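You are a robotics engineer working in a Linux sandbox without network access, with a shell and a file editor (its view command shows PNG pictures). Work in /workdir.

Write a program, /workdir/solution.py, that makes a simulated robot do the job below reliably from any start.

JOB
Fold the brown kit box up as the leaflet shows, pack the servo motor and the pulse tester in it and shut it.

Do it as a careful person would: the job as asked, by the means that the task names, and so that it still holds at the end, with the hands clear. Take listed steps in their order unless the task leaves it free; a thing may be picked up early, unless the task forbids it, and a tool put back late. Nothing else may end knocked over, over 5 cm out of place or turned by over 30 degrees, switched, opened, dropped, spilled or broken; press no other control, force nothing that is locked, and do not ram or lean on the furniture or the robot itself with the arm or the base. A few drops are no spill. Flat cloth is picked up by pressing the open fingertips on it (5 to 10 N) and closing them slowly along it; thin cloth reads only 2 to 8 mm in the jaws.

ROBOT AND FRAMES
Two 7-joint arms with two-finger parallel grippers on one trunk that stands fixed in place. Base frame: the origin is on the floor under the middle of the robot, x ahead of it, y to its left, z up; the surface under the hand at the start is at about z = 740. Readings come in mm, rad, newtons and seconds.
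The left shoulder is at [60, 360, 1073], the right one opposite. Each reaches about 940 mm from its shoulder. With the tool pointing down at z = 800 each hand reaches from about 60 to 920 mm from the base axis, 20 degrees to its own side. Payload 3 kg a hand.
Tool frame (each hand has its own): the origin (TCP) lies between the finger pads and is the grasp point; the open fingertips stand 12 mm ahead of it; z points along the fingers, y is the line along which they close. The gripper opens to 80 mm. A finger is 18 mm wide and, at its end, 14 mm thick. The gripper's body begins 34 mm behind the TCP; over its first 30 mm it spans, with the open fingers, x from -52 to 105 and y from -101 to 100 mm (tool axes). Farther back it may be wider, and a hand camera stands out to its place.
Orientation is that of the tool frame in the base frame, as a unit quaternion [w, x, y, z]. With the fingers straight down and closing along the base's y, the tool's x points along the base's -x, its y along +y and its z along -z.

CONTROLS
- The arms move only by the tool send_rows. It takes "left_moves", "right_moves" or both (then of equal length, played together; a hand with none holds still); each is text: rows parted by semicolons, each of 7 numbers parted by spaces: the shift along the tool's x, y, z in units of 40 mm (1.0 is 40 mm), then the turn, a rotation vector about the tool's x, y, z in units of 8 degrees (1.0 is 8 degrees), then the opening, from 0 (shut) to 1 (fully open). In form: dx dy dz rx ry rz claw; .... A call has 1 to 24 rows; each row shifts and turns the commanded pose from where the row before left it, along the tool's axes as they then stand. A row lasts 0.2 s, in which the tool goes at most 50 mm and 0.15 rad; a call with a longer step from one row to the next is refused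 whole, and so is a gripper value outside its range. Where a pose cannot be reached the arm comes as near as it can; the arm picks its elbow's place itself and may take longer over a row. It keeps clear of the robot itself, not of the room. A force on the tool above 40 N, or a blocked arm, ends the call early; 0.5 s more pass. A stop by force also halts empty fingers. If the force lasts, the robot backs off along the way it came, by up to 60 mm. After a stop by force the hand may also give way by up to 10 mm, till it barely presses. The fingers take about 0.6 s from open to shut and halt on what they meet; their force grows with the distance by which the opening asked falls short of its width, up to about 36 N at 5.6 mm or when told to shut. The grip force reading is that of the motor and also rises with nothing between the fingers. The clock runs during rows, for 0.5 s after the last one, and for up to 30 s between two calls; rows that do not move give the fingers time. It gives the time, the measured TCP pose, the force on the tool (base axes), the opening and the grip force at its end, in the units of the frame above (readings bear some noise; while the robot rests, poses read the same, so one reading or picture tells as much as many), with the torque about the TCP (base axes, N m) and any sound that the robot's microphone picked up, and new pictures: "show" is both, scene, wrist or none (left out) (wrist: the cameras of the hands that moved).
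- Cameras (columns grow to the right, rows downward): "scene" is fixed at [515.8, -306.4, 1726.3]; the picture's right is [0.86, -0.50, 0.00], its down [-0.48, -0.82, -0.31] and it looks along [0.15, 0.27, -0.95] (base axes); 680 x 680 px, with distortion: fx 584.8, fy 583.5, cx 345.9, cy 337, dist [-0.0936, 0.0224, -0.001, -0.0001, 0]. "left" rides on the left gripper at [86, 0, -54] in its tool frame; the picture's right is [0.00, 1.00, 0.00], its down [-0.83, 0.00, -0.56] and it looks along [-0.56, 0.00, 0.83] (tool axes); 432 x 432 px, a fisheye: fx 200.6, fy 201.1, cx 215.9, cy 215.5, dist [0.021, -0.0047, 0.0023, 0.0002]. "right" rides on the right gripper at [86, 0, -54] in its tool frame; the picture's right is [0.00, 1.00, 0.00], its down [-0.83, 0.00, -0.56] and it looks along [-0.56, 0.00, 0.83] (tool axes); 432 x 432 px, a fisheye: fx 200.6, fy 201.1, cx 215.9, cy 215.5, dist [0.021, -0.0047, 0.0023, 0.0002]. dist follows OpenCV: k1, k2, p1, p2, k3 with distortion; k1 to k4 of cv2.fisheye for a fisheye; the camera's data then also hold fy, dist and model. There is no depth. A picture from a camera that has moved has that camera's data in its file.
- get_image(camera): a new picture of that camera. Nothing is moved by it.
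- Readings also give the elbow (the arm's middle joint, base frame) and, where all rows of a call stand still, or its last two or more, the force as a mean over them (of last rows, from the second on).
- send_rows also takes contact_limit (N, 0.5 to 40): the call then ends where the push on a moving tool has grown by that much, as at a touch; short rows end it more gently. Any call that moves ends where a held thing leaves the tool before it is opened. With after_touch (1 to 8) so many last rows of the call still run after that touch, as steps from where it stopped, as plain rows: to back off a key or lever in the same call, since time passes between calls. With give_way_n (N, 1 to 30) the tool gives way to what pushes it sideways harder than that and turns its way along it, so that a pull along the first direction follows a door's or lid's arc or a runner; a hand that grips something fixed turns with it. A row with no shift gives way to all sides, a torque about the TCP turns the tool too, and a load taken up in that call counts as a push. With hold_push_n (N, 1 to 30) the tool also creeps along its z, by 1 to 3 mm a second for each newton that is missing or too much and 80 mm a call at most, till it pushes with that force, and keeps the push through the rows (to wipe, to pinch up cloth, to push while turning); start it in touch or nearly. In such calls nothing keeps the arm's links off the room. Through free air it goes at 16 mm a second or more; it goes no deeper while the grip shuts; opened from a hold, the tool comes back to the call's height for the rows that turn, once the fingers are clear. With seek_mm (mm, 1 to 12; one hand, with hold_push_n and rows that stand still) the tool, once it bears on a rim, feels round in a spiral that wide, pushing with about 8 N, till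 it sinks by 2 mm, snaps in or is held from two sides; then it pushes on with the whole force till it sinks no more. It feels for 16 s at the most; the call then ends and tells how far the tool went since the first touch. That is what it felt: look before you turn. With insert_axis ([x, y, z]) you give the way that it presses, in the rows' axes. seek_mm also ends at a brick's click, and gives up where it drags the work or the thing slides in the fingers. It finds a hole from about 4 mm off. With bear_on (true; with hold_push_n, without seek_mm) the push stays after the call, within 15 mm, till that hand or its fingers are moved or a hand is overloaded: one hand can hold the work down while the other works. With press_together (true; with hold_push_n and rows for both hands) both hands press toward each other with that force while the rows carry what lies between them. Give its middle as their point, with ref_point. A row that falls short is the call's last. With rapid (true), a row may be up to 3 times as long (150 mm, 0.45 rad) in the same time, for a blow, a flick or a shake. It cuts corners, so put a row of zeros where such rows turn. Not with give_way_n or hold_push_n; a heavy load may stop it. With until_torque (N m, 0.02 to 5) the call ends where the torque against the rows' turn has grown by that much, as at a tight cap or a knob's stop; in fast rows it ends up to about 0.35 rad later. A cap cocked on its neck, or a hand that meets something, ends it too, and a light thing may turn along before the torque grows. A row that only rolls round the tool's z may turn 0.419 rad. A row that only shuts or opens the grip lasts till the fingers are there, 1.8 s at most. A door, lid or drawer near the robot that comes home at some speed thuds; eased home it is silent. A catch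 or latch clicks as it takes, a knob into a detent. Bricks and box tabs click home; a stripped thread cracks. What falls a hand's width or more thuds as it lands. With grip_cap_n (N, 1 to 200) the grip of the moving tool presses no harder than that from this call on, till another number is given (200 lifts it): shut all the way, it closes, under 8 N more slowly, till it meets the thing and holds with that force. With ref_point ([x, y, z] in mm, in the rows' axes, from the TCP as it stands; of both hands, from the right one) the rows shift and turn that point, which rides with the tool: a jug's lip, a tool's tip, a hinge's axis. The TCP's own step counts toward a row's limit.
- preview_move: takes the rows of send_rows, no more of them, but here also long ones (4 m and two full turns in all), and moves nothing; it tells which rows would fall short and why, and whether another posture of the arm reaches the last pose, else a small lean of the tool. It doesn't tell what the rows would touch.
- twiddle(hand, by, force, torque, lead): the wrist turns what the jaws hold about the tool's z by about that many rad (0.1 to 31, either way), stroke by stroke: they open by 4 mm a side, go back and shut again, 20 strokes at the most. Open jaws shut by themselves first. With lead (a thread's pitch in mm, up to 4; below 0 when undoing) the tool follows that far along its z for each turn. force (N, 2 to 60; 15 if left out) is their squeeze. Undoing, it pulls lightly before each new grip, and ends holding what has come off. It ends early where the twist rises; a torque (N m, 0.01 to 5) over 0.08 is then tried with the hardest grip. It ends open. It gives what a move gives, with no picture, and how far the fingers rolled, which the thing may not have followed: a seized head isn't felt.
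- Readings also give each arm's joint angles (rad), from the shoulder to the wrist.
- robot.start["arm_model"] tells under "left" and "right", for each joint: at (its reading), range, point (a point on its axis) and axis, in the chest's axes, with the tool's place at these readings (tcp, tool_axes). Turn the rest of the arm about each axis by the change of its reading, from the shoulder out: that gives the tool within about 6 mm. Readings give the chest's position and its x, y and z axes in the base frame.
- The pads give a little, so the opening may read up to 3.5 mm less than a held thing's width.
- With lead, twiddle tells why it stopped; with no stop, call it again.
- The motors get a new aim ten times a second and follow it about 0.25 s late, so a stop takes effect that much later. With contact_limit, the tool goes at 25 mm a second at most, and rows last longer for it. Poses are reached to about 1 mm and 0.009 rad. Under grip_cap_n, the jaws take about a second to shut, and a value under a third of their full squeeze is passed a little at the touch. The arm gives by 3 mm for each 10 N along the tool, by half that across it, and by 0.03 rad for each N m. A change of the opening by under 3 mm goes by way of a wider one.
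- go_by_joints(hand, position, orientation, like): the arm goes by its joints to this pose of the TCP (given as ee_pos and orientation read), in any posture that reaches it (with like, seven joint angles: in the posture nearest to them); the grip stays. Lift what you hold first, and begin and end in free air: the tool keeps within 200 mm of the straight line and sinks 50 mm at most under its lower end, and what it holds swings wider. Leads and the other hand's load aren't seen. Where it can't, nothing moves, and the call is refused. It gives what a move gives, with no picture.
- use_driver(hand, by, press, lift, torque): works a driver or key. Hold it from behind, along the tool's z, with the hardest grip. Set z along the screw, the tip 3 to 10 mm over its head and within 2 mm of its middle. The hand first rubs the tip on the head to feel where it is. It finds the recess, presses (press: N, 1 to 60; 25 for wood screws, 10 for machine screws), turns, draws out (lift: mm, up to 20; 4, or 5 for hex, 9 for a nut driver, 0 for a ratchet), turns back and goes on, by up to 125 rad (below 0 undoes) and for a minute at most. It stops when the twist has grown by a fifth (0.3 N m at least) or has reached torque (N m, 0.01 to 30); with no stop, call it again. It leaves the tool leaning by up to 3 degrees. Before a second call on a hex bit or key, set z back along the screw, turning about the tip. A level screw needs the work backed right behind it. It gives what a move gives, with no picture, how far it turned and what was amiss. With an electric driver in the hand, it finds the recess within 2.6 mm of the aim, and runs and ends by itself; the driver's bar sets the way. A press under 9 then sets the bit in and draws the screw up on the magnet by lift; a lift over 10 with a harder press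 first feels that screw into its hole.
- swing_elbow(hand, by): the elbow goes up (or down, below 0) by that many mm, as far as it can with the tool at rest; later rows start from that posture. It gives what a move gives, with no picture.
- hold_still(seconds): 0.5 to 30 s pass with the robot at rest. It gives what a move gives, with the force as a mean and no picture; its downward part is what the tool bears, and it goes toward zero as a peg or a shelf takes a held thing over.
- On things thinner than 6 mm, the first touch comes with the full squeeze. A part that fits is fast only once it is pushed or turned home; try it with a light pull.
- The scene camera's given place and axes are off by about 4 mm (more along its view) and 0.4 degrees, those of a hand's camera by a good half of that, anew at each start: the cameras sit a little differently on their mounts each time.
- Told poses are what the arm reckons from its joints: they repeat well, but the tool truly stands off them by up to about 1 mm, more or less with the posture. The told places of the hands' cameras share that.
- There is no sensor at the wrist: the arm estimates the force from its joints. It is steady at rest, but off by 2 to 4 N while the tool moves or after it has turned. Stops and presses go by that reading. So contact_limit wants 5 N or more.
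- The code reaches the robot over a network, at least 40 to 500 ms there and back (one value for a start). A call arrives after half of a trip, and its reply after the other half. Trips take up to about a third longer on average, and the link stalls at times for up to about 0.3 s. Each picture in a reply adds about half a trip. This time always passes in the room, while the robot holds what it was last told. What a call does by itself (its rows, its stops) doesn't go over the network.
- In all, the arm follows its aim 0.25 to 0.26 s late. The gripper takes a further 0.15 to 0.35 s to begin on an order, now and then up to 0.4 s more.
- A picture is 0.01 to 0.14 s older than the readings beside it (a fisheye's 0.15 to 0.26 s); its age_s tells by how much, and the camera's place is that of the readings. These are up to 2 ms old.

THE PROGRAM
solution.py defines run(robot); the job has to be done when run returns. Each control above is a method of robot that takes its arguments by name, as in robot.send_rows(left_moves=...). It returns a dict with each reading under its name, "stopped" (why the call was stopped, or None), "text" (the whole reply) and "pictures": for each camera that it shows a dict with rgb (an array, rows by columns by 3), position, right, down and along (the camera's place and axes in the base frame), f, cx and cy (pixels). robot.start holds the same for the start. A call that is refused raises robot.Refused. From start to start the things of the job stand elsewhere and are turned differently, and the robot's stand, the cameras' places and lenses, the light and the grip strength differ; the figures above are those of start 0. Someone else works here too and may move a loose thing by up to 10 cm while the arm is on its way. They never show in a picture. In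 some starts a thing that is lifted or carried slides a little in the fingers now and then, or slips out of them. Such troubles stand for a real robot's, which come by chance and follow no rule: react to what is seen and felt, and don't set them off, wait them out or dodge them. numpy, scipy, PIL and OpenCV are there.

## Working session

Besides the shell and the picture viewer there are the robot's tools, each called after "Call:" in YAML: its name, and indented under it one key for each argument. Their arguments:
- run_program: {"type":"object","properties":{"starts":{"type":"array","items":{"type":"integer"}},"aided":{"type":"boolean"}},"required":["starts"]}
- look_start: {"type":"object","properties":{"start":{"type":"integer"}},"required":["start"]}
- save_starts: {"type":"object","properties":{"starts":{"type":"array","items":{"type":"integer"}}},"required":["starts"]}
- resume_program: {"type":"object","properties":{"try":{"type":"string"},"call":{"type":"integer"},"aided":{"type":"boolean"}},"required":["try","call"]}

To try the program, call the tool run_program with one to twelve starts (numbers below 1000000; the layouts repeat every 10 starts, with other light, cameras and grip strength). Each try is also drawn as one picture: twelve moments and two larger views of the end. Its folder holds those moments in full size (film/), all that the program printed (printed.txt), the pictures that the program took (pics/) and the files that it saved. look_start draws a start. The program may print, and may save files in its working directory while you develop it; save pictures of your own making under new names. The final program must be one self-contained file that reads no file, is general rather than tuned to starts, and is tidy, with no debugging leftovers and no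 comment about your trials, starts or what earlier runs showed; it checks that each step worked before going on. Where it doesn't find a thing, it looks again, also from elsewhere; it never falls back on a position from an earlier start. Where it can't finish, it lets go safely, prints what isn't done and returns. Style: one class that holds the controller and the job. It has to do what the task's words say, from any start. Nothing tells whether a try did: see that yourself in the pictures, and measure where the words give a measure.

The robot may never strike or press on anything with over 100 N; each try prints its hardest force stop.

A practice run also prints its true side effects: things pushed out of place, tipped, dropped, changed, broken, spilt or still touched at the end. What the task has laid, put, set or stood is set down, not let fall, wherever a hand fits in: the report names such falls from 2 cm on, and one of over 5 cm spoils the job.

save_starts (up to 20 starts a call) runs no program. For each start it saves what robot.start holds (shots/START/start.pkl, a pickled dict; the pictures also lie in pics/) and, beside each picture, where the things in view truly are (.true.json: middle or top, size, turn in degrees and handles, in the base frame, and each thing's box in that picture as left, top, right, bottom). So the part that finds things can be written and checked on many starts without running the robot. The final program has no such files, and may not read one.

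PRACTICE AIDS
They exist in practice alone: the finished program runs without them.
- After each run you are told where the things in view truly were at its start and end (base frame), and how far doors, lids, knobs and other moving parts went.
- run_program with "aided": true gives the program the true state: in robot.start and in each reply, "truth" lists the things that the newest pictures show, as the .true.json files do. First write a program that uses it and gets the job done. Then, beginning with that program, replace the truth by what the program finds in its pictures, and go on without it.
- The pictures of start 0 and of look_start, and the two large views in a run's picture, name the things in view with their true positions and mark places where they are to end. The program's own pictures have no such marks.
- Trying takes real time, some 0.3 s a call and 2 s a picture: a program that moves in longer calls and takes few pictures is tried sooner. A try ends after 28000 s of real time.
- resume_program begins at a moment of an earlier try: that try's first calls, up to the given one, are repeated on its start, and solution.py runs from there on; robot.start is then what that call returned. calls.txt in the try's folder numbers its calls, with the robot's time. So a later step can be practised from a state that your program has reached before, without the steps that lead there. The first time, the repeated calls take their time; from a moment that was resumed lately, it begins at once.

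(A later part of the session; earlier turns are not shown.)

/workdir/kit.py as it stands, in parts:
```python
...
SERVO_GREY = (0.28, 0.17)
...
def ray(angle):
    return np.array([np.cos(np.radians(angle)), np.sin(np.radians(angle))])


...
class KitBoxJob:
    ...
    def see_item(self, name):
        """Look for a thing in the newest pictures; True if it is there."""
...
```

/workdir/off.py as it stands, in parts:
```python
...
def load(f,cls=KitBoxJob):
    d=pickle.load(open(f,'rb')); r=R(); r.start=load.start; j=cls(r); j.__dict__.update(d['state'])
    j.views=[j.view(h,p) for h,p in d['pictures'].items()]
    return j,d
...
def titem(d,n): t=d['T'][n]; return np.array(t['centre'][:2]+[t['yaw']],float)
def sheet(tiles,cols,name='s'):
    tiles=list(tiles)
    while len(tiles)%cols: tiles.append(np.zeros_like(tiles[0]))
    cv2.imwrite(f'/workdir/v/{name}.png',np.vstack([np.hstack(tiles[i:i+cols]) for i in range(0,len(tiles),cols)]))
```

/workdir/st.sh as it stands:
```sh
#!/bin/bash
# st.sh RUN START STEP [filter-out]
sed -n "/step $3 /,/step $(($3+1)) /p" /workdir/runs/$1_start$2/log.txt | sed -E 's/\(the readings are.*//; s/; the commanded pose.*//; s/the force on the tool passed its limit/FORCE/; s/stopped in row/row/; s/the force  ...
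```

```bash
cd /workdir; cat src/pack.py src/top.py; cat dev.py; cat solution.py
```

```text
    # ---- Packing ----

    def hand_for(self, name):
        left, right = (np.linalg.norm(self.items[name][:2] - SHOULDER[hand]) for hand in HANDS)
        return 'left' if left < max(REACH, right + 30) else 'right'

    def reaches(self, hand, spots, margin=0.):
        """Whether the upright hand can work at these spots on the table."""
        depth = (spots - self.edge[:2]) @ ray(self.edge[2])
        return (np.linalg.norm(spots - SHOULDER[hand], axis=-1) < REACH - margin) & (depth < DEPTH - margin)

    def grasp_for(self, hand, name):
        """Yaw and opening for a grasp across a thing, or along it if the fingers have no room."""
        walls = [shape for shape in self.box_shapes() if shape[:, 2].max() > TABLE + 8]
        room = self.room(self.paint(walls + self.item_shapes(but=name)) | self.clutter)
        x, y, yaw = self.items[name]
        easiest, grasps = 0.8 * SIDEWAYS[hand], []
        for quarter, opening in ((0., 66.), (90., 80.)):
            angle = easiest + (yaw + quarter - easiest + 90) % 180 - 90
            fingers = (x, y) + np.outer((-1, 1), ray(angle + 90)) * (opening / 2 + 7)
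            grasps.append((min(self.lookup(room, fingers).min(), 13.), angle, opening))
        return max(grasps, key=lambda grasp: grasp[0])[1:]

    def look_closely(self, hand, name):
        """Look at a thing from just over it; True if it still lies where it was last seen."""
        before = self.items[name]
        self.park(HANDS[hand == 'left'])
        axes = facing(self.grasp_for(hand, name)[0])
        self.fly(**{hand: self.nearer(hand, self.at((0., 0., 105.), axes, part=(-35., 0., TIP), place=(*before[:2], 0.)))})
        self.snap(hand)
        if not self.see_item(name):
            self.find_items(name)
            return False
        return np.linalg.norm(self.items[name][:2] - before[:2]) < 25

    def take_hold(self, hand, name, waypoint, newtons):
        self.go(hand, self.shifted(waypoint, up=28))
        if self.go(hand, waypoint, step=5., contact_limit=8.):
            raise RuntimeError('the fingers came down on something')
        if self.grip(hand, 0., grip_cap_n=newtons) < 12:
            raise RuntimeError('the %s is not between the fingers' % name)
        self.carrying = hand

    def release(self, hand):
        self.carrying = None
        self.grip(hand, min(80., self.reply[hand + '_opening'] + 16), grip_cap_n=200.)

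    def draw_near(self, hand, name):
        """Reach for a far thing with leaning fingers and drag it toward the shoulder."""
        spot = self.items[name][:2]
        distance = np.linalg.norm(spot - SHOULDER[hand])
        bearing = np.degrees(np.arctan2(*(spot - SHOULDER[hand])[::-1]))
        corners = self.block(name)[:, :2]
        heading = min(np.linspace(max(bearing - 25, -40.), bearing + 25, 11), key=lambda a: np.ptp(corners @ ray(a + 90)))
        axes = turn(Z, heading) @ turn(Y, -27) @ facing(180)
        grasp = spot - max(distance - 860, 2.) * ray(heading)

        def fingers(back, height, opening):
            return self.at((*grasp - back * ray(bearing), height), axes, opening, place=np.zeros(3))

        self.fly(**{hand: fingers(60., 100., 80.)})
        self.take_hold(hand, name, fingers(0., 11., 80.), 12.)
        back = max(distance - REACH + 22, 30.)
        self.go(hand, fingers(back, 12., 0.), step=20.)
        self.release(hand)
        self.grip(hand, 80.)
        self.items[name][:2] -= back * ray(bearing)

    def pick_up(self, name):
        """Take hold of a thing, drawing it nearer first if need be; gives the hand that has it."""
        for _ in range(2 * TRIES):
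            hand = self.hand_for(name)
            if not self.look_closely(hand, name):
                continue
            if not self.reaches(hand, self.items[name][:2]):
                self.draw_near(hand, name)
                continue
            yaw, opening = self.grasp_for(hand, name)
            grasp = self.at((0., 0., 7.), facing(yaw), opening, place=(*self.items[name][:2], 0.))
            self.go(hand, self.over(grasp, 105.))
            self.take_hold(hand, name, grasp, 20.)
            return hand
        raise RuntimeError('the %s cannot be reached' % name)

    def set_down(self, hand, goal):
        """Carry a thing low, rising only where it has to pass a wall, and set it down."""
        start = self.aim[hand]
        walls = [shape for shape in self.box_shapes() if shape[:, 2].max() > TABLE + 20]
        room = self.room(self.paint(walls))
        spin = Rotation.from_matrix(start[1].T @ goal[1]).as_rotvec()
        path = []
        for t in np.linspace(0., 1., int(np.linalg.norm(goal[0] - start[0]) / 30) + 2):
            position = start[0] + t * (goal[0] - start[0])
            axes = start[1] @ Rotation.from_rotvec(min(1.6 * t, 1.) * spin).as_matrix()
            path.append(self.over((position, axes, 0.), np.interp(self.lookup(room, position), [85., 130.], [72., 40.])))
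        self.go(hand, *path, self.shifted(goal, up=24), step=32.)
        self.go(hand, goal, step=5., contact_limit=7.)
        self.release(hand)

    def way(self, goal):
        """Shapes that the box and the hands pass over till the box is finished."""
        def strip(place, u, v_from, v_to):
            return self.point([(a, b, 0.) for a in (-u, u) for b in (v_from, v_to)], place)

        tray, lid = self.tray_place(), self.lid_place()
        shapes = [np.vstack(pair) for pair in zip(self.box_shapes(), self.box_shapes(goal))]
        shapes += [strip(lid, 90., FLAP_END, 112.), strip(lid, 200., -318., -198.)]
        if self.folds['front wall'] < 20:
            fingers = [strip(place, 25., FLAP_END - 28, FRONT_END + 28) for place in (self.box, goal)]
            shapes += [np.vstack(fingers), strip(tray, 215., -118., 2.), strip(tray, 120., -198., 198.)]
        return shapes

    def is_aside(self, name, goal):
        outline = self.paint([self.block(name)]) > 0
        return self.is_packed(name) or self.room(self.paint(self.way(goal)))[outline].min() > 3

    def free_spot(self, hand, name, goal):
        spots = MAP_CORNER + CELL * np.dstack(np.indices(MAP_CELLS))
        room = self.room(self.paint(self.way(goal) + self.item_shapes(but=name)) | self.clutter)
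        merit = np.minimum(room, 58.) - np.linalg.norm(spots - self.items[name][:2], axis=2) / 30
        merit += 12. * self.reaches('left', spots, 12.)
        merit[~self.reaches(hand, spots, 12.) | (room < 44)] = -np.inf
        if not np.isfinite(merit.max()):
            raise RuntimeError('there is no room for the ' + name)
        return spots.reshape(-1, 2)[merit.argmax()]

    def set_aside(self, name, goal):
        hand = self.pick_up(name)
        position, axes, _ = self.aim[hand]
        self.set_down(hand, (np.append(self.free_spot(hand, name, goal), position[2] - 1), axes, 0.))

    def is_packed(self, name):
        """Whether a thing lies in the box, clear of where the wings and the flap come down."""
        u, v = np.transpose([self.local(corner) for corner in self.block(name)])
        return self.folds['front wall'] > 75 and max(np.abs(u)) < 72 and -84 < min(v) and max(v) < 71

    def pack(self, name):
        taken = [self.local(self.items[other]) for other in ITEMS if other != name and self.is_packed(other)]
        spots = [np.array([u, v]) for u in (0., -28., 28.) for v in (28., -38.)]
        spot = max(spots, key=lambda spot: min([62.] + [np.linalg.norm(spot - other) for other in taken]))
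        hand = self.pick_up(name)
        self.set_down(hand, self.at((*spot, CARD + 6), facing(SIDEWAYS[hand]), 0.))

    def look_for(self, name):
        self.look(LID_UP)
        if not self.see_item(name):
            self.find_items(name)

    # ---- The job ----

    def achieve(self, task, done, action, check):
        """Do an action and check on it, till its result is seen."""
        for _ in range(TRIES):
            if done():
                return
            try:
                action()
            except (RuntimeError, self.robot.Refused) as trouble:
                print('While trying to %s: %s' % (task, trouble))
                self.let_go()
            check()
        if not done():
            raise RuntimeError('could not ' + task)

    def nearest_first(self):
        return sorted(ITEMS, key=lambda name: np.linalg.norm(self.items[name][:2] - SHOULDER['left']))

    def shift_box(self, goal):
        """Clear the way and move the box, unless a last look finds that it has been moved."""
        for name in self.nearest_first():
            self.achieve('set the %s aside' % name, partial(self.is_aside, name, goal),
                         partial(self.set_aside, name, goal), partial(self.find_items, name))
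        before = self.box.copy()
        if self.folds['front wall'] < 20:
            self.hover(10., FRONT_END + 17, FLAP_END - 17, 70.)
            if self.read_box({}) and self.stands_at(before, 15., 15., 4.):
                self.slide_blank(goal)
        else:
            self.look()
            if self.stands_at(before, 15., 15., 4.):
                self.drag_tray(goal)

    def bring(self, goal):
        self.find_items(*ITEMS)
        self.achieve('bring the box to the edge', partial(self.stands_at, goal), partial(self.shift_box, goal), self.look)

    def hand_over(self):
        """Put what only the right hand reaches near the left one, since the raised lid will be in its way."""
        self.find_items(*ITEMS)
        for name in ITEMS:
            with suppress(RuntimeError):
                self.achieve('hand the %s over' % name, lambda: self.hand_for(name) == 'left',
                             partial(self.set_aside, name, self.lid_place()), partial(self.find_items, name))

    def fold(self, task, action, place, expected, done):
        """Do a step with the box at that place, if one is given, and measure the creases that it moves."""
        def attempt():
            if place is not None and not self.stands_at(place, 5., 25., 3.):
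                self.bring(place)
            action()

        self.achieve(task, done, attempt, partial(self.look, expected))

    def raise_lid(self, place):
        self.fold('raise the back wall', self.raise_back, place, LID_UP, lambda: self.slope() > 48)

    def fold_tray(self):
        place = self.tray_place()
        for side in ('far', 'near'):
            self.fold('fold the %s side' % side, partial(self.fold_side, side), place,
                      {side + ' side': 80., side + ' front ear': -10., side + ' back ear': -10.},
                      lambda: self.folds[side + ' side'] > 68)
        for end in ('back', 'front'):
            ears = ['%s %s ear' % (side, end) for side in ('far', 'near')]
            self.fold('fold the %s ears' % end, partial(self.fold_ears, end), place, dict.fromkeys(ears, 85.),
                      lambda: all(self.folds[ear] > EAR_FOLDED for ear in ears))
        self.fold('raise the front wall', self.raise_front, place,
                  {'front wall': 49., 'wall top': 27., 'inner wall': 1.}, lambda: self.folds['front wall'] > 35)
        self.fold('lock the front wall', self.lock_front, None,
                  {'front wall': 90., 'wall top': 79., 'inner wall': 100., 'far side': 89., 'near side': 89.},
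                  lambda: self.folds['front wall'] > 81)

    def fold_lid(self):
        place = self.lid_place()
        self.raise_lid(place)
        self.fold('lay the lid down', self.lay_lid_down, place, LID_DOWN, lambda: self.slope() < 15)
        for side in ('far', 'near'):
            self.fold('fold the %s wing' % side, partial(self.fold_wing, side), place, {side + ' wing': 97.},
                      lambda: self.folds[side + ' wing'] > 87)
        self.fold('fold the flap', self.fold_flap, place, {'flap': 49.}, lambda: self.folds['flap'] > 35)
        self.raise_lid(place)

    def shut(self):
        self.raise_lid(None)
        self.shut_lid()

    def work(self):
        self.find_blank()
        self.fold_tray()
        self.hand_over()
        self.fold_lid()
        self.to_do.remove('fold the box')
        self.find_items(*ITEMS)
        for name in self.nearest_first():
            self.achieve('pack the ' + name, partial(self.is_packed, name), partial(self.pack, name),
                         partial(self.look_for, name))
            self.to_do.remove('pack the ' + name)
        self.fold('shut the box', self.shut, None, {'back wall': 88., 'lid': 92., 'flap': 86.}, lambda: self.slope() > 174)
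        self.to_do.remove('shut the box')
        goal = self.by_edge(108., self.box[1])
        self.achieve('push the box onto the table', partial(self.stands_at, goal, 20., 60., 20.),
                     partial(self.push_onto_table, goal), self.look)

    def run(self):
        try:
            self.work()
            print('The box is folded, packed and shut.')
        except (RuntimeError, self.robot.Refused) as trouble:
            print('Stopped: %s. Still to do: %s.' % (trouble, ', '.join(self.to_do) or 'push the box onto the table'))
            self.let_go()


def run(robot):
    KitBoxJob(robot).run()
import sys, pickle, glob, time, traceback
from kit import *
np.set_printoptions(precision=1,suppress=True,linewidth=220)
SHORT={n:''.join(w[0] for w in n.split()) for n in HINGES}; SHORT.update({'flap':'flap','lid':'lid','far wing':'fwing','near wing':'nwing'})
def myname(n):
    n=n.replace('brown kit box','').strip() or 'box'
    return n.replace('left','far').replace('right','near').replace('lid flap','flap').replace('lid wing','wing')
class Spy:
    def __init__(s,robot,n=0):
        s.r=robot; s.start=robot.start; s.Refused=robot.Refused; s.n=n; s.T={}; s.fresh=set(); s.note(robot.start)
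    def note(s,rep):
        s.fresh=set()
        for t in rep.get('truth',[]) or []: s.T[myname(t['name'])]=t; s.fresh.add(myname(t['name']))
    def __getattr__(s,name):
        def call(**k):
            s.n+=1
            rep=getattr(s.r,name)(**k); s.note(rep)
            if name=='get_image': return rep
            fr=[f.name for f in traceback.extract_stack()[:-1] if f.filename.endswith('kit.py') and f.name not in('send','move','go','run','work','achieve','attempt','fold','fold_tray','fold_lid','raise_lid')]
            o=f"  [{s.n} t={rep['time_s']:.0f}] {'>'.join(fr[-2:])}"
            for h in HANDS:
                if h+'_moves' in k or k.get('hand')==h: o+=f" {h[0]}{np.array(rep[h+'_ee_pos'])} F{np.array(rep[h+'_wrist_force'])} o{rep[h+'_opening']:.0f}"
            if name=='hold_still': o+=f" F{np.array(rep['left_wrist_force'])}"
            if 'grip_cap_n' in k: o+=' cap%.0f'%k['grip_cap_n']
            extra=[l for l in rep['text'].split('\n') if l and not l.startswith(('Held','time_s','left_','right_','chest','left joints','right joints','truth','stops so far'))]
            print(o,' | '.join(extra)[:300])
            return rep
        return call
class Dev(KitBoxJob):
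    use_truth=True; skip=0; stop_after=999; scene=()
    def __init__(s,robot,n=0):
        super().__init__(Spy(robot,n)); s.aided='truth' in robot.start; s.top=0; s.depth=0
    def state(s): return {k:pickle.loads(pickle.dumps(getattr(s,k))) for k in('aim','mounts','mount_weight','edge','box','folds','items','clutter')}
    def true_box(s):
        b=s.robot.T['box']; return np.array(b['centre'][:2]+[b['yaw']%360-180])
    def true_folds(s): return {n:s.robot.T[n]['now'] if n in s.robot.T else 0. for n in HINGES}
    def snap(s,*hands):
        super().snap(*hands); s.seen=set(s.robot.fresh); s.shot=s.robot.n
    def dump(s,kind,before,**k):
        pickle.dump(dict(kind=kind,state=before,pictures={HANDS[v['mount'].start//6]:v['lens'] for v in s.views},T=s.robot.T,seen=s.seen,**k),open('%s_%04d_%s.pkl'%(kind,s.shot,k.get('name','x')[:1]),'wb'))
    def read_box(s,changed):
        before=s.state(); t0=time.process_time(); ok=True
        if s.aided and s.use_truth:
            for cam in('scene','left','right'):
                if (set(changed)|{'box'})-s.seen: s.robot.get_image(camera=cam); s.seen|=s.robot.fresh
        s.dump('box',before,changed=changed)
        if s.aided and s.use_truth:
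            s.folds=s.true_folds(); s.box=s.true_box()
            share=s.fit_box((),(5.,3.,3.)); d=s.box-s.true_box()
            s.folds=s.true_folds()
            if np.abs(d*(1,1,2.5)).max()>3.5: s.box=s.true_box()
            print('LOOK share %.2f'%share,'err',d,'missing',set(changed)-s.seen)
        else: ok=super().read_box(changed)
        print('BOX',s.box,' '.join('%s=%.0f'%(SHORT[n],a) for n,a in s.folds.items() if abs(a)>1.5),'cpu %.1f'%(time.process_time()-t0))
        if s.aided and not s.use_truth:
            T=s.true_folds(); print('ERR',s.box-s.true_box(),' '.join('%s:%+.0f%s'%(SHORT[n],a-T[n],'' if n in s.seen else '?') for n,a in s.folds.items() if abs(a-T[n])>3.5),'' if ok else 'NOT SEEN')
        return ok
    def see_item(s,name):
        s.dump('item',s.state(),name=name)
        ok=super().see_item(name); o=f'ITEM {name} {ok} {s.items.get(name)}'
        if s.aided and name in s.seen:
            t=s.robot.T[name]; tr=np.array(t['centre'][:2]+[t['yaw']],float); o+=f' truth {tr} tilt {t["tilt"]}'
            if s.use_truth and len(s.views)==1 and(not ok or np.linalg.norm(s.items[name][:2]-tr[:2])>4 or abs((s.items[name][2]-tr[2]+90)%180-90)>12):
                s.items[name]=tr; ok=True; o+=' OVERRIDE'
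        print(o); return ok
    def find_blank(s):
        if s.skip: return
        super().find_blank(); print('EDGE',s.edge,'BOX',s.box,s.true_box() if s.aided else '')
    def find_items(s,*names):
        if s.depth==0 and s.top<s.skip: return
        super().find_items(*names)
    def achieve(s,task,done,action,check):
        if s.depth==0:
            s.top+=1
            if s.top<s.skip: return
            if s.top>s.stop_after: raise SystemExit
            pickle.dump((s.robot.n,s.state()),open('top_%02d.pkl'%s.top,'wb'))
            print(f'=== step {s.top} at call {s.robot.n}: {task}')
        else: print('==',task)
        s.depth+=1
        try: super().achieve(task,done,action,check)
        finally: s.depth-=1
def play(robot,resume=None,cls=Dev,**k):
    sys.stdout=open('log.txt','w',buffering=1); n=0
    if resume: n,state=pickle.load(open(glob.glob('/workdir/runs/%s*/top_%02d.pkl'%resume)[0],'rb'))
    j=cls(robot,n); j.__dict__.update(k)
    if resume: j.__dict__.update(state); j.skip=k.get('skip',resume[1])
    try: j.run()
    except SystemExit: pass
    except Exception: traceback.print_exc(file=sys.stdout); j.let_go()
    sys.stdout=sys.__stdout__
import sys; sys.path.insert(0,'/workdir')
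import dev
def run(robot): dev.play(robot,use_truth=False)
```

```bash
cd /workdir; ./st.sh 040 24 15 | cut -c1-220 | grep -v '^  \[' ; ls runs/040_start24 | head -100; cat ti2.py; cat off.py; cat tv3.py
```

```text
=== step 15 at call 272: pack the servo motor
ITEM servo motor True [645.2 133.3 132. ] truth [646. 135. -51.] tilt 0
BOX [572.5 -38.1   0. ] fs=89 ns=90 ffe=85 nfe=85 fbe=84 nbe=85 fw=89 wt=77 iw=98 bw=38 lid=15 flap=46 fwing=96 nwing=95 cpu 2.1
ERR [ 2.5 -1.1  0. ] ffe:-4 nfe:-4 iw:-4 
ITEM servo motor True [ 960.5 -140.4  158. ] truth [573.  -9. -93.] tilt 0
ITEM servo motor False [ 960.5 -140.4  158. ] truth [573.  -9. -93.] tilt 0
ITEM servo motor True [570.6 -10.   90. ] truth [573.  -9. -93.] tilt 0
ITEM servo motor False [570.6 -10.   90. ] truth [573.  -9. -93.] tilt 0
ITEM servo motor True [570.4 -10.3  90. ] truth [573.  -9. -93.] tilt 0
ITEM servo motor False [570.4 -10.3  90. ] truth [573.  -9. -93.] tilt 0
ITEM servo motor True [570.8 -10.4  90. ] truth [573.  -9. -93.] tilt 0
ITEM servo motor False [570.8 -10.4  90. ] truth [573.  -9. -93.] tilt 0
ITEM servo motor True [570.7 -10.1  90. ] truth [573.  -9. -93.] tilt 0
ITEM servo motor False [570.7 -10.1  90. ] truth [573.  -9. -93.] tilt 0
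ITEM servo motor True [570.6 -10.3  90. ] truth [573.  -9. -93.] tilt 0
ITEM servo motor False [570.6 -10.3  90. ] truth [573.  -9. -93.] tilt 0
ITEM servo motor True [570.7 -10.2  90. ] truth [573.  -9. -93.] tilt 0
ITEM servo motor False [570.7 -10.2  90. ] truth [573.  -9. -93.] tilt 0
ITEM servo motor True [570.9 -10.2  90. ] truth [573.  -9. -93.] tilt 0
ITEM servo motor False [570.9 -10.2  90. ] truth [573.  -9. -93.] tilt 0
ITEM servo motor True [570.8 -10.3  90. ] truth [573.  -9. -93.] tilt 0
While trying to pack the servo motor: the servo motor cannot be reached
BOX [572.4 -38.1   0.1] fs=89 ns=90 ffe=85 nfe=85 fbe=84 nbe=85 fw=89 wt=77 iw=98 bw=38 lid=14 flap=45 fwing=96 nwing=95 cpu 3.0
ERR [ 2.4 -1.1  0.1] ffe:-4 nfe:-4 iw:-4 
ITEM servo motor False [570.8 -10.3  90. ] truth [573.  -9. -93.] tilt 0
ITEM servo motor True [570.5  -9.8  90. ] truth [573.  -9. -93.] tilt 0
=== step 16 at call 337: pack the pulse tester
box_0046_x.pkl
box_0062_x.pkl
box_0073_x.pkl
box_0084_x.pkl
box_0104_x.pkl
box_0123_x.pkl
box_0134_x.pkl
box_0172_x.pkl
box_0178_x.pkl
box_0186_x.pkl
box_0200_x.pkl
box_0210_x.pkl
box_0222_x.pkl
box_0226_x.pkl
box_0234_x.pkl
box_0246_x.pkl
box_0257_x.pkl
box_0270_x.pkl
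box_0285_x.pkl
box_0335_x.pkl
box_0350_x.pkl
box_0366_x.pkl
box_0373_x.pkl
calls.txt
film
film.png
item_0007_p.pkl
item_0007_s.pkl
item_0010_s.pkl
item_0020_s.pkl
item_0023_p.pkl
item_0034_p.pkl
item_0044_p.pkl
item_0174_p.pkl
item_0174_s.pkl
item_0176_p.pkl
item_0176_s.pkl
item_0224_p.pkl
item_0224_s.pkl
item_0272_p.pkl
item_0272_s.pkl
item_0275_s.pkl
item_0285_s.pkl
item_0288_s.pkl
item_0291_s.pkl
item_0294_s.pkl
item_0297_s.pkl
item_0300_s.pkl
item_0303_s.pkl
item_0306_s.pkl
item_0309_s.pkl
item_0312_s.pkl
item_0315_s.pkl
item_0318_s.pkl
item_0321_s.pkl
item_0324_s.pkl
item_0327_s.pkl
item_0330_s.pkl
item_0333_s.pkl
item_0335_s.pkl
item_0337_s.pkl
item_0340_p.pkl
item_0350_p.pkl
log.txt
pics
printed.txt
solution.py
top_01.pkl
top_02.pkl
top_03.pkl
top_04.pkl
top_05.pkl
top_06.pkl
top_07.pkl
top_08.pkl
top_09.pkl
top_10.pkl
top_11.pkl
top_12.pkl
top_13.pkl
top_14.pkl
top_15.pkl
top_16.pkl
top_17.pkl
top_18.pkl
from off import *
for f in sorted(glob.glob(sys.argv[1]+'/item_*.pkl')):
    j,d=load(f); n=d['name']
    if n not in d['seen']: continue
    ok=j.see_item(n); t=titem(d,n)
    if n[0]=='s': t[:2]+=-5*ray(t[2]+90)
    e=j.items[n]-t if ok else np.zeros(3); e[2]=(e[2]+90)%180-90
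    print(f[5:],len(j.views),ok,e)
import pickle,glob,sys,time,numpy as np,cv2
from kit import *
from dev import SHORT
class R: pass
def load(f,cls=KitBoxJob):
    d=pickle.load(open(f,'rb')); r=R(); r.start=load.start; j=cls(r); j.__dict__.update(d['state'])
    j.views=[j.view(h,p) for h,p in d['pictures'].items()]
    return j,d
load.start=pickle.load(open('/workdir/shots/0/start.pkl','rb'))
def tbox(d): b=d['T']['box']; return np.array(b['centre'][:2]+[b['yaw']%360-180])
def tfolds(d): return {n:d['T'][n]['now'] if n in d['T'] else 0. for n in HINGES}
def titem(d,n): t=d['T'][n]; return np.array(t['centre'][:2]+[t['yaw']],float)
def sheet(tiles,cols,name='s'):
    tiles=list(tiles)
    while len(tiles)%cols: tiles.append(np.zeros_like(tiles[0]))
    cv2.imwrite(f'/workdir/v/{name}.png',np.vstack([np.hstack(tiles[i:i+cols]) for i in range(0,len(tiles),cols)]))
from off import *
tiles=[]
for f in sys.argv[2:]:
    j,d=load(f); print(f,d['changed'],{SHORT[n]:round(a) for n,a in tfolds(d).items() if abs(a)>2})
    for v in j.views:
        im=v['lens']['rgb'][:,:,::-1].copy()[:380]
        cv2.putText(im,f[-10:-6],(3,16),0,0.55,(0,255,255),1); tiles.append(im)
sheet(tiles,int(sys.argv[1]))
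```

```bash
cd /workdir; grep -h 'ITEM' runs/040_*/log.txt | grep -v ' True ' | cut -c1-200; for d in runs/040_*; do echo $d; grep ITEM $d/log.txt | tail -2; grep '^BOX' $d/log.txt | tail -3 | head -1; done
```

```text
ITEM servo motor False None truth [893. -98.  45.] tilt 0
ITEM servo motor False [ 899.8 -100.1   35. ] truth [893. -98.  45.] tilt 0
ITEM servo motor False [ 960.5 -140.4  158. ] truth [573.  -9. -93.] tilt 0
ITEM servo motor False [570.6 -10.   90. ] truth [573.  -9. -93.] tilt 0
ITEM servo motor False [570.4 -10.3  90. ] truth [573.  -9. -93.] tilt 0
ITEM servo motor False [570.8 -10.4  90. ] truth [573.  -9. -93.] tilt 0
ITEM servo motor False [570.7 -10.1  90. ] truth [573.  -9. -93.] tilt 0
ITEM servo motor False [570.6 -10.3  90. ] truth [573.  -9. -93.] tilt 0
ITEM servo motor False [570.7 -10.2  90. ] truth [573.  -9. -93.] tilt 0
ITEM servo motor False [570.9 -10.2  90. ] truth [573.  -9. -93.] tilt 0
ITEM servo motor False [570.8 -10.3  90. ] truth [573.  -9. -93.] tilt 0
runs/040_start21
ITEM pulse tester True [737.2 214.2 119. ] truth [735. 216. -61.] tilt 0
ITEM pulse tester True [575.8 -77.4  90. ] truth [574. -72. -89.] tilt 0
BOX [573.8 -36.    0.5] fs=89 ns=89 ffe=85 nfe=87 fbe=84 nbe=85 fw=89 wt=79 iw=95 bw=36 lid=16 flap=46 fwing=97 nwing=96 cpu 2.1
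runs/040_start22
ITEM pulse tester True [752.9  55.  150. ] truth [751.  56. 150.] tilt 0
ITEM pulse tester True [573.6 -80.1  88. ] truth [574. -74.  88.] tilt 0
BOX [574.6 -37.5  -2.1] fs=89 ns=87 ffe=85 nfe=85 fbe=83 nbe=85 fw=88 wt=62 iw=94 bw=38 lid=15 flap=47 fwing=96 nwing=97 cpu 2.1
runs/040_start24
ITEM pulse tester True [766.   54.1  82. ] truth [764.  57. -99.] tilt 0
ITEM pulse tester True [574.2 -78.8  91. ] truth [572. -73. -89.] tilt 0
BOX [572.3 -38.    0.1] fs=89 ns=90 ffe=85 nfe=85 fbe=84 nbe=85 fw=88 wt=77 iw=98 bw=38 lid=15 flap=45 fwing=96 nwing=95 cpu 1.9
runs/040_start25
ITEM servo motor True [805.2 133.   86. ] truth [801. 134.  85.] tilt 0
ITEM servo motor True [596.9 -30.1  86. ] truth [595. -24.  87.] tilt 0
BOX [622.2  15.   -0.2] fs=91 ns=89 ffe=86 nfe=84 fbe=84 nbe=85 fw=91 wt=70 iw=86 bw=36 lid=17 flap=45 fwing=97 nwing=96 cpu 1.9
runs/040_start26
ITEM servo motor True [731.2 126.3 132. ] truth [731. 130. -49.] tilt 0
ITEM servo motor True [570.7 -75.9  86. ] truth [573. -73. -94.] tilt 0
BOX [575.7 -38.2  -1.9] fs=91 ns=90 ffe=86 nfe=85 fbe=85 nbe=85 fw=92 wt=79 iw=72 bw=37 lid=15 flap=45 fwing=97 nwing=97 cpu 1.9
runs/040_start27
ITEM pulse tester True [828.2 301.2 115. ] truth [828. 304. 115.] tilt 0
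ITEM pulse tester True [570.7 -79.1  89. ] truth [572. -73.  90.] tilt 0
BOX [571.9 -37.9  -0.5] fs=89 ns=89 ffe=85 nfe=83 fbe=83 nbe=84 fw=88 wt=64 iw=88 bw=35 lid=17 flap=46 fwing=96 nwing=96 cpu 2.1
runs/040_start29
ITEM pulse tester True [765.9  81.7 170. ] truth [763.  81. 171.] tilt 0
ITEM pulse tester True [573.6 -76.8  90. ] truth [572. -73.  90.] tilt 0
BOX [572.4 -36.3  -0.3] fs=90 ns=88 ffe=85 nfe=84 fbe=83 nbe=85 fw=89 wt=63 iw=88 bw=37 lid=15 flap=45 fwing=97 nwing=96 cpu 1.7
```

```bash
cd /workdir; cat > ti3.py <<'E'
from off import *
tiles=[]
for f in sys.argv[2:]:
    j,d=load(f)
    for view in j.views:
        im=view['lens']['rgb'][:,:,::-1].copy()
        grey = (0.17 - np.hypot(view['red'] - SERVO_GREY[0], view['blue'] - SERVO_GREY[1])) / 0.06
        score = np.clip(np.minimum(grey, (1.3 - view['light']) / 0.2), -1., 1.)
        cv2.putText(im,f[-14:-4],(3,16),0,0.55,(0,255,255),1); tiles.append(im)
        tiles.append(cv2.cvtColor(np.uint8(127*(score+1)),cv2.COLOR_GRAY2BGR))
sheet(tiles,int(sys.argv[1]))
E
python3 ti3.py 4 runs/040_start24/item_0285_s.pkl runs/040_start24/item_0294_s.pkl runs/040_start24/item_0275_s.pkl
```

```text
(no output)
```

View /workdir/v/s.png

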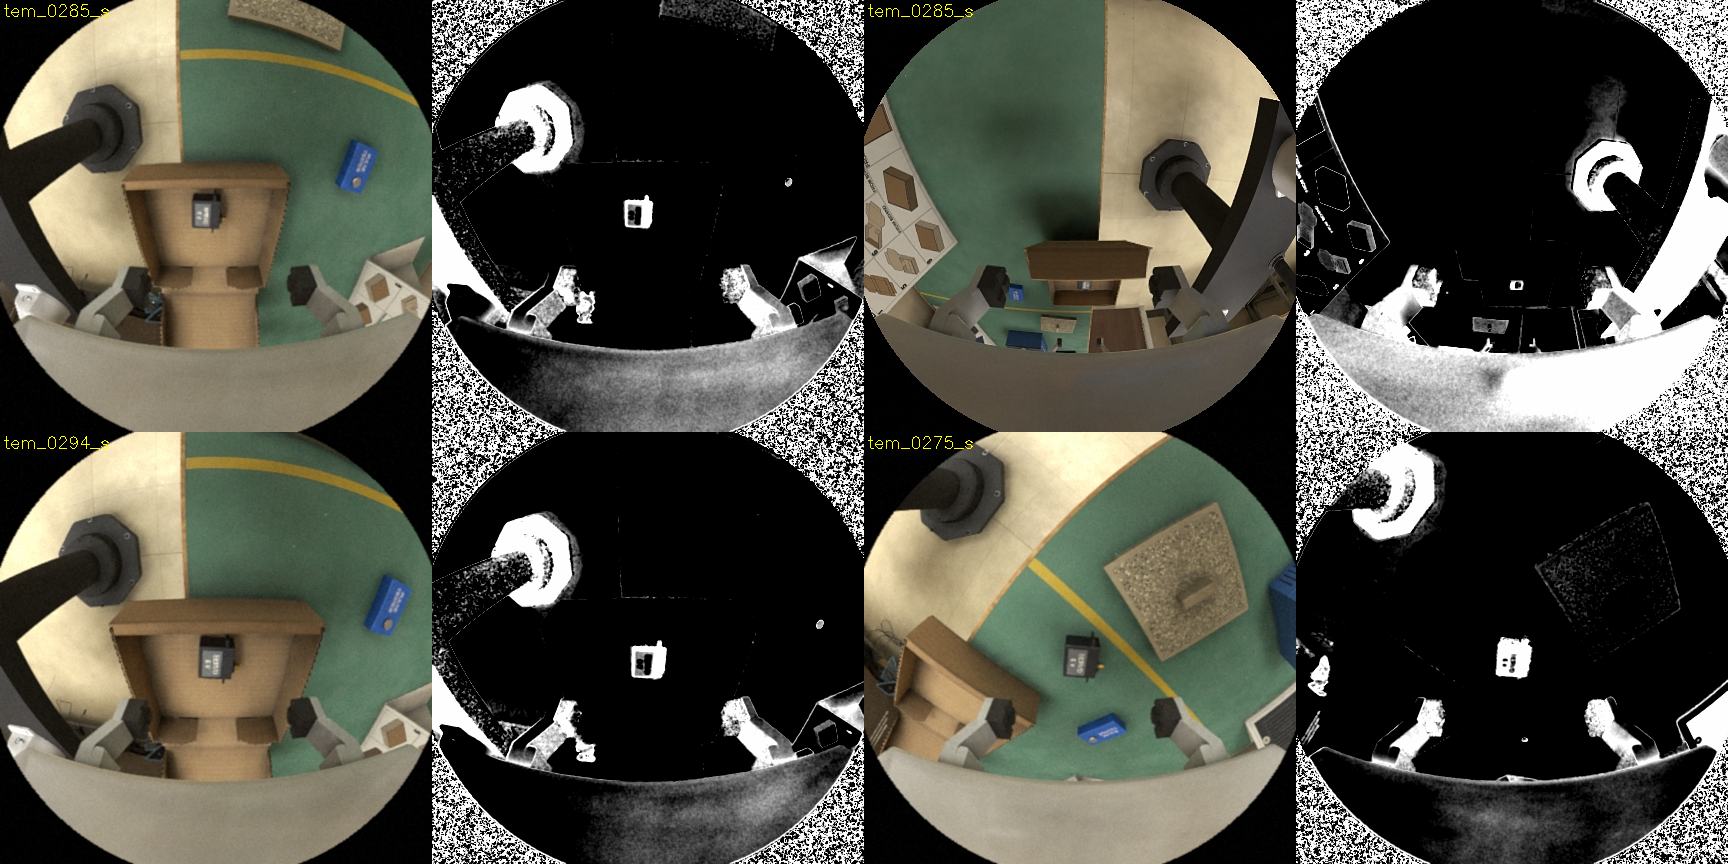

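```bash
cd /workdir; ls -d runs/* | tr '\n' ' '; ls runs/*/item_*.pkl | wc -l; cat > ti4.py <<'E'
from off import *
import collections
files=[f for g in sys.argv[1:] for f in sorted(glob.glob(g+'/item_*.pkl'))]
cnt=collections.Counter(); errs=collections.defaultdict(list)
for f in files:
    try: j,d=load(f)
    except Exception as e: print(f,e); continue
    n=d['name']
    if n not in d['T']: continue
    ok=j.see_item(n); t=titem(d,n)
    if n not in d['seen']:
        cnt[n,'unseen',ok]+=1
        if ok: print('unseen but found',f[5:],j.items[n],t)
        continue
    if n[0]=='s': t[:2]+=-5*ray(t[2]+90)*0
    e=j.items[n]-t if ok else np.zeros(3); e[2]=(e[2]+90)%180-90
    bad=not ok or np.linalg.norm(e[:2])>(10 if len(j.views)>1 else 7) or abs(e[2])>15
    cnt[n,len(j.views),'ok' if not bad else 'miss' if not ok else 'off']+=1
    if ok: errs[n,len(j.views)].append(np.abs(e))
    if bad: print(f[5:],len(j.views),ok,e.round(1),t)
for k in sorted(cnt,key=str): print(k,cnt[k])
for k in errs: print(k,np.median(errs[k],axis=0).round(1),np.percentile(errs[k],90,axis=0).round(1))
E
time python3 ti4.py 'runs/03[6-9]*' 'runs/040*' | tail -60
```

```text
runs/002_start0 runs/003_start0 runs/004_start0 runs/005_start0 runs/006_start0 runs/007_start0 runs/008_start0 runs/009_start0 runs/010_start0 runs/011_start0 runs/012_start0 runs/013_start0 runs/014_start0 runs/015_start0 runs/016_start0 runs/017_start0 runs/018_start0 runs/019_start0 runs/020_start0 runs/021_start0 runs/022_start0 runs/023_start0 runs/024_start0 runs/025_start0 runs/026_start0 runs/027_start0 runs/028_start0 runs/029_start0 runs/030_start0 runs/031_start0 runs/032_start0 runs/033_start0 runs/033_start4 runs/033_start5 runs/033_start7 runs/034_start0 runs/034_start2 runs/034_start5 runs/034_start9 runs/035_start2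 runs/035_start5 runs/035_start8 runs/036_start2 runs/037_start2 runs/038_start0 runs/038_start2 runs/038_start3 runs/038_start8 runs/039_start0 runs/040_start21 runs/040_start22 runs/040_start24 runs/040_start25 runs/040_start26 runs/040_start27 runs/040_start29 251
038_start2/item_0007_s.pkl 2 False [0. 0. 0.] [893. -98.  45.]
038_start2/item_0141_s.pkl 2 False [0. 0. 0.] [893. -98.  45.]
038_start2/item_0192_s.pkl 2 False [0. 0. 0.] [893. -98.  45.]
038_start2/item_0243_s.pkl 2 False [0. 0. 0.] [893. -98.  45.]
038_start8/item_0008_s.pkl 2 False [0. 0. 0.] [846. 310. 101.]
038_start8/item_0168_s.pkl 2 False [0. 0. 0.] [846. 310. 101.]
038_start8/item_0241_s.pkl 2 False [0. 0. 0.] [846. 310. 101.]
038_start8/item_0269_s.pkl 2 False [0. 0. 0.] [846. 310. 101.]
040_start22/item_0007_s.pkl 2 False [0. 0. 0.] [893. -98.  45.]
040_start22/item_0138_s.pkl 2 False [0. 0. 0.] [893. -98.  45.]
040_start22/item_0156_s.pkl 1 True [  6.1   1.7 -81. ] [ 778. -134.   45.]
040_start24/item_0285_s.pkl 2 True [ 387.5 -131.4   71. ] [573.  -9. -93.]
040_start24/item_0288_s.pkl 1 False [0. 0. 0.] [573.  -9. -93.]
040_start24/item_0294_s.pkl 1 False [0. 0. 0.] [573.  -9. -93.]
040_start24/item_0300_s.pkl 1 False [0. 0. 0.] [573.  -9. -93.]
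040_start24/item_0306_s.pkl 1 False [0. 0. 0.] [573.  -9. -93.]
040_start24/item_0312_s.pkl 1 False [0. 0. 0.] [573.  -9. -93.]
040_start24/item_0318_s.pkl 1 False [0. 0. 0.] [573.  -9. -93.]
040_start24/item_0324_s.pkl 1 False [0. 0. 0.] [573.  -9. -93.]
040_start24/item_0330_s.pkl 1 False [0. 0. 0.] [573.  -9. -93.]
040_start24/item_0335_s.pkl 2 False [0. 0. 0.] [573.  -9. -93.]
040_start26/item_0020_s.pkl 2 True [-0.2 -2.6 17. ] [731. 130. -49.]
040_start26/item_0194_s.pkl 2 True [ 1.  -2.7 17. ] [731. 130. -49.]
040_start26/item_0243_s.pkl 2 True [ 0.6 -2.7 17. ] [731. 130. -49.]
('pulse tester', 1, 'ok') 20
('pulse tester', 2, 'ok') 64
('servo motor', 1, 'miss') 8
('servo motor', 1, 'off') 1
('servo motor', 1, 'ok') 19
('servo motor', 2, 'miss') 11
('servo motor', 2, 'off') 4
('servo motor', 2, 'ok') 72
('pulse tester', 2) [2.3 1.  1. ] [3.  5.6 2. ]
('servo motor', 2) [3.7 2.7 3.5] [ 6.8  5.1 13.5]
('servo motor', 1) [3.9 2.1 1. ] [6.2 5.1 3. ]
('pulse tester', 1) [1.9 1.3 0. ] [2.6 2.4 1. ]
real	0m24.522s
user	0m24.504s
sys	0m0.448s
```

```bash
cd /workdir; python3 ti3.py 4 runs/040_start22/item_0007_s.pkl runs/038_start8/item_0008_s.pkl runs/040_start22/item_0156_s.pkl runs/040_start24/item_0288_s.pkl
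```

```text
(no output)
```

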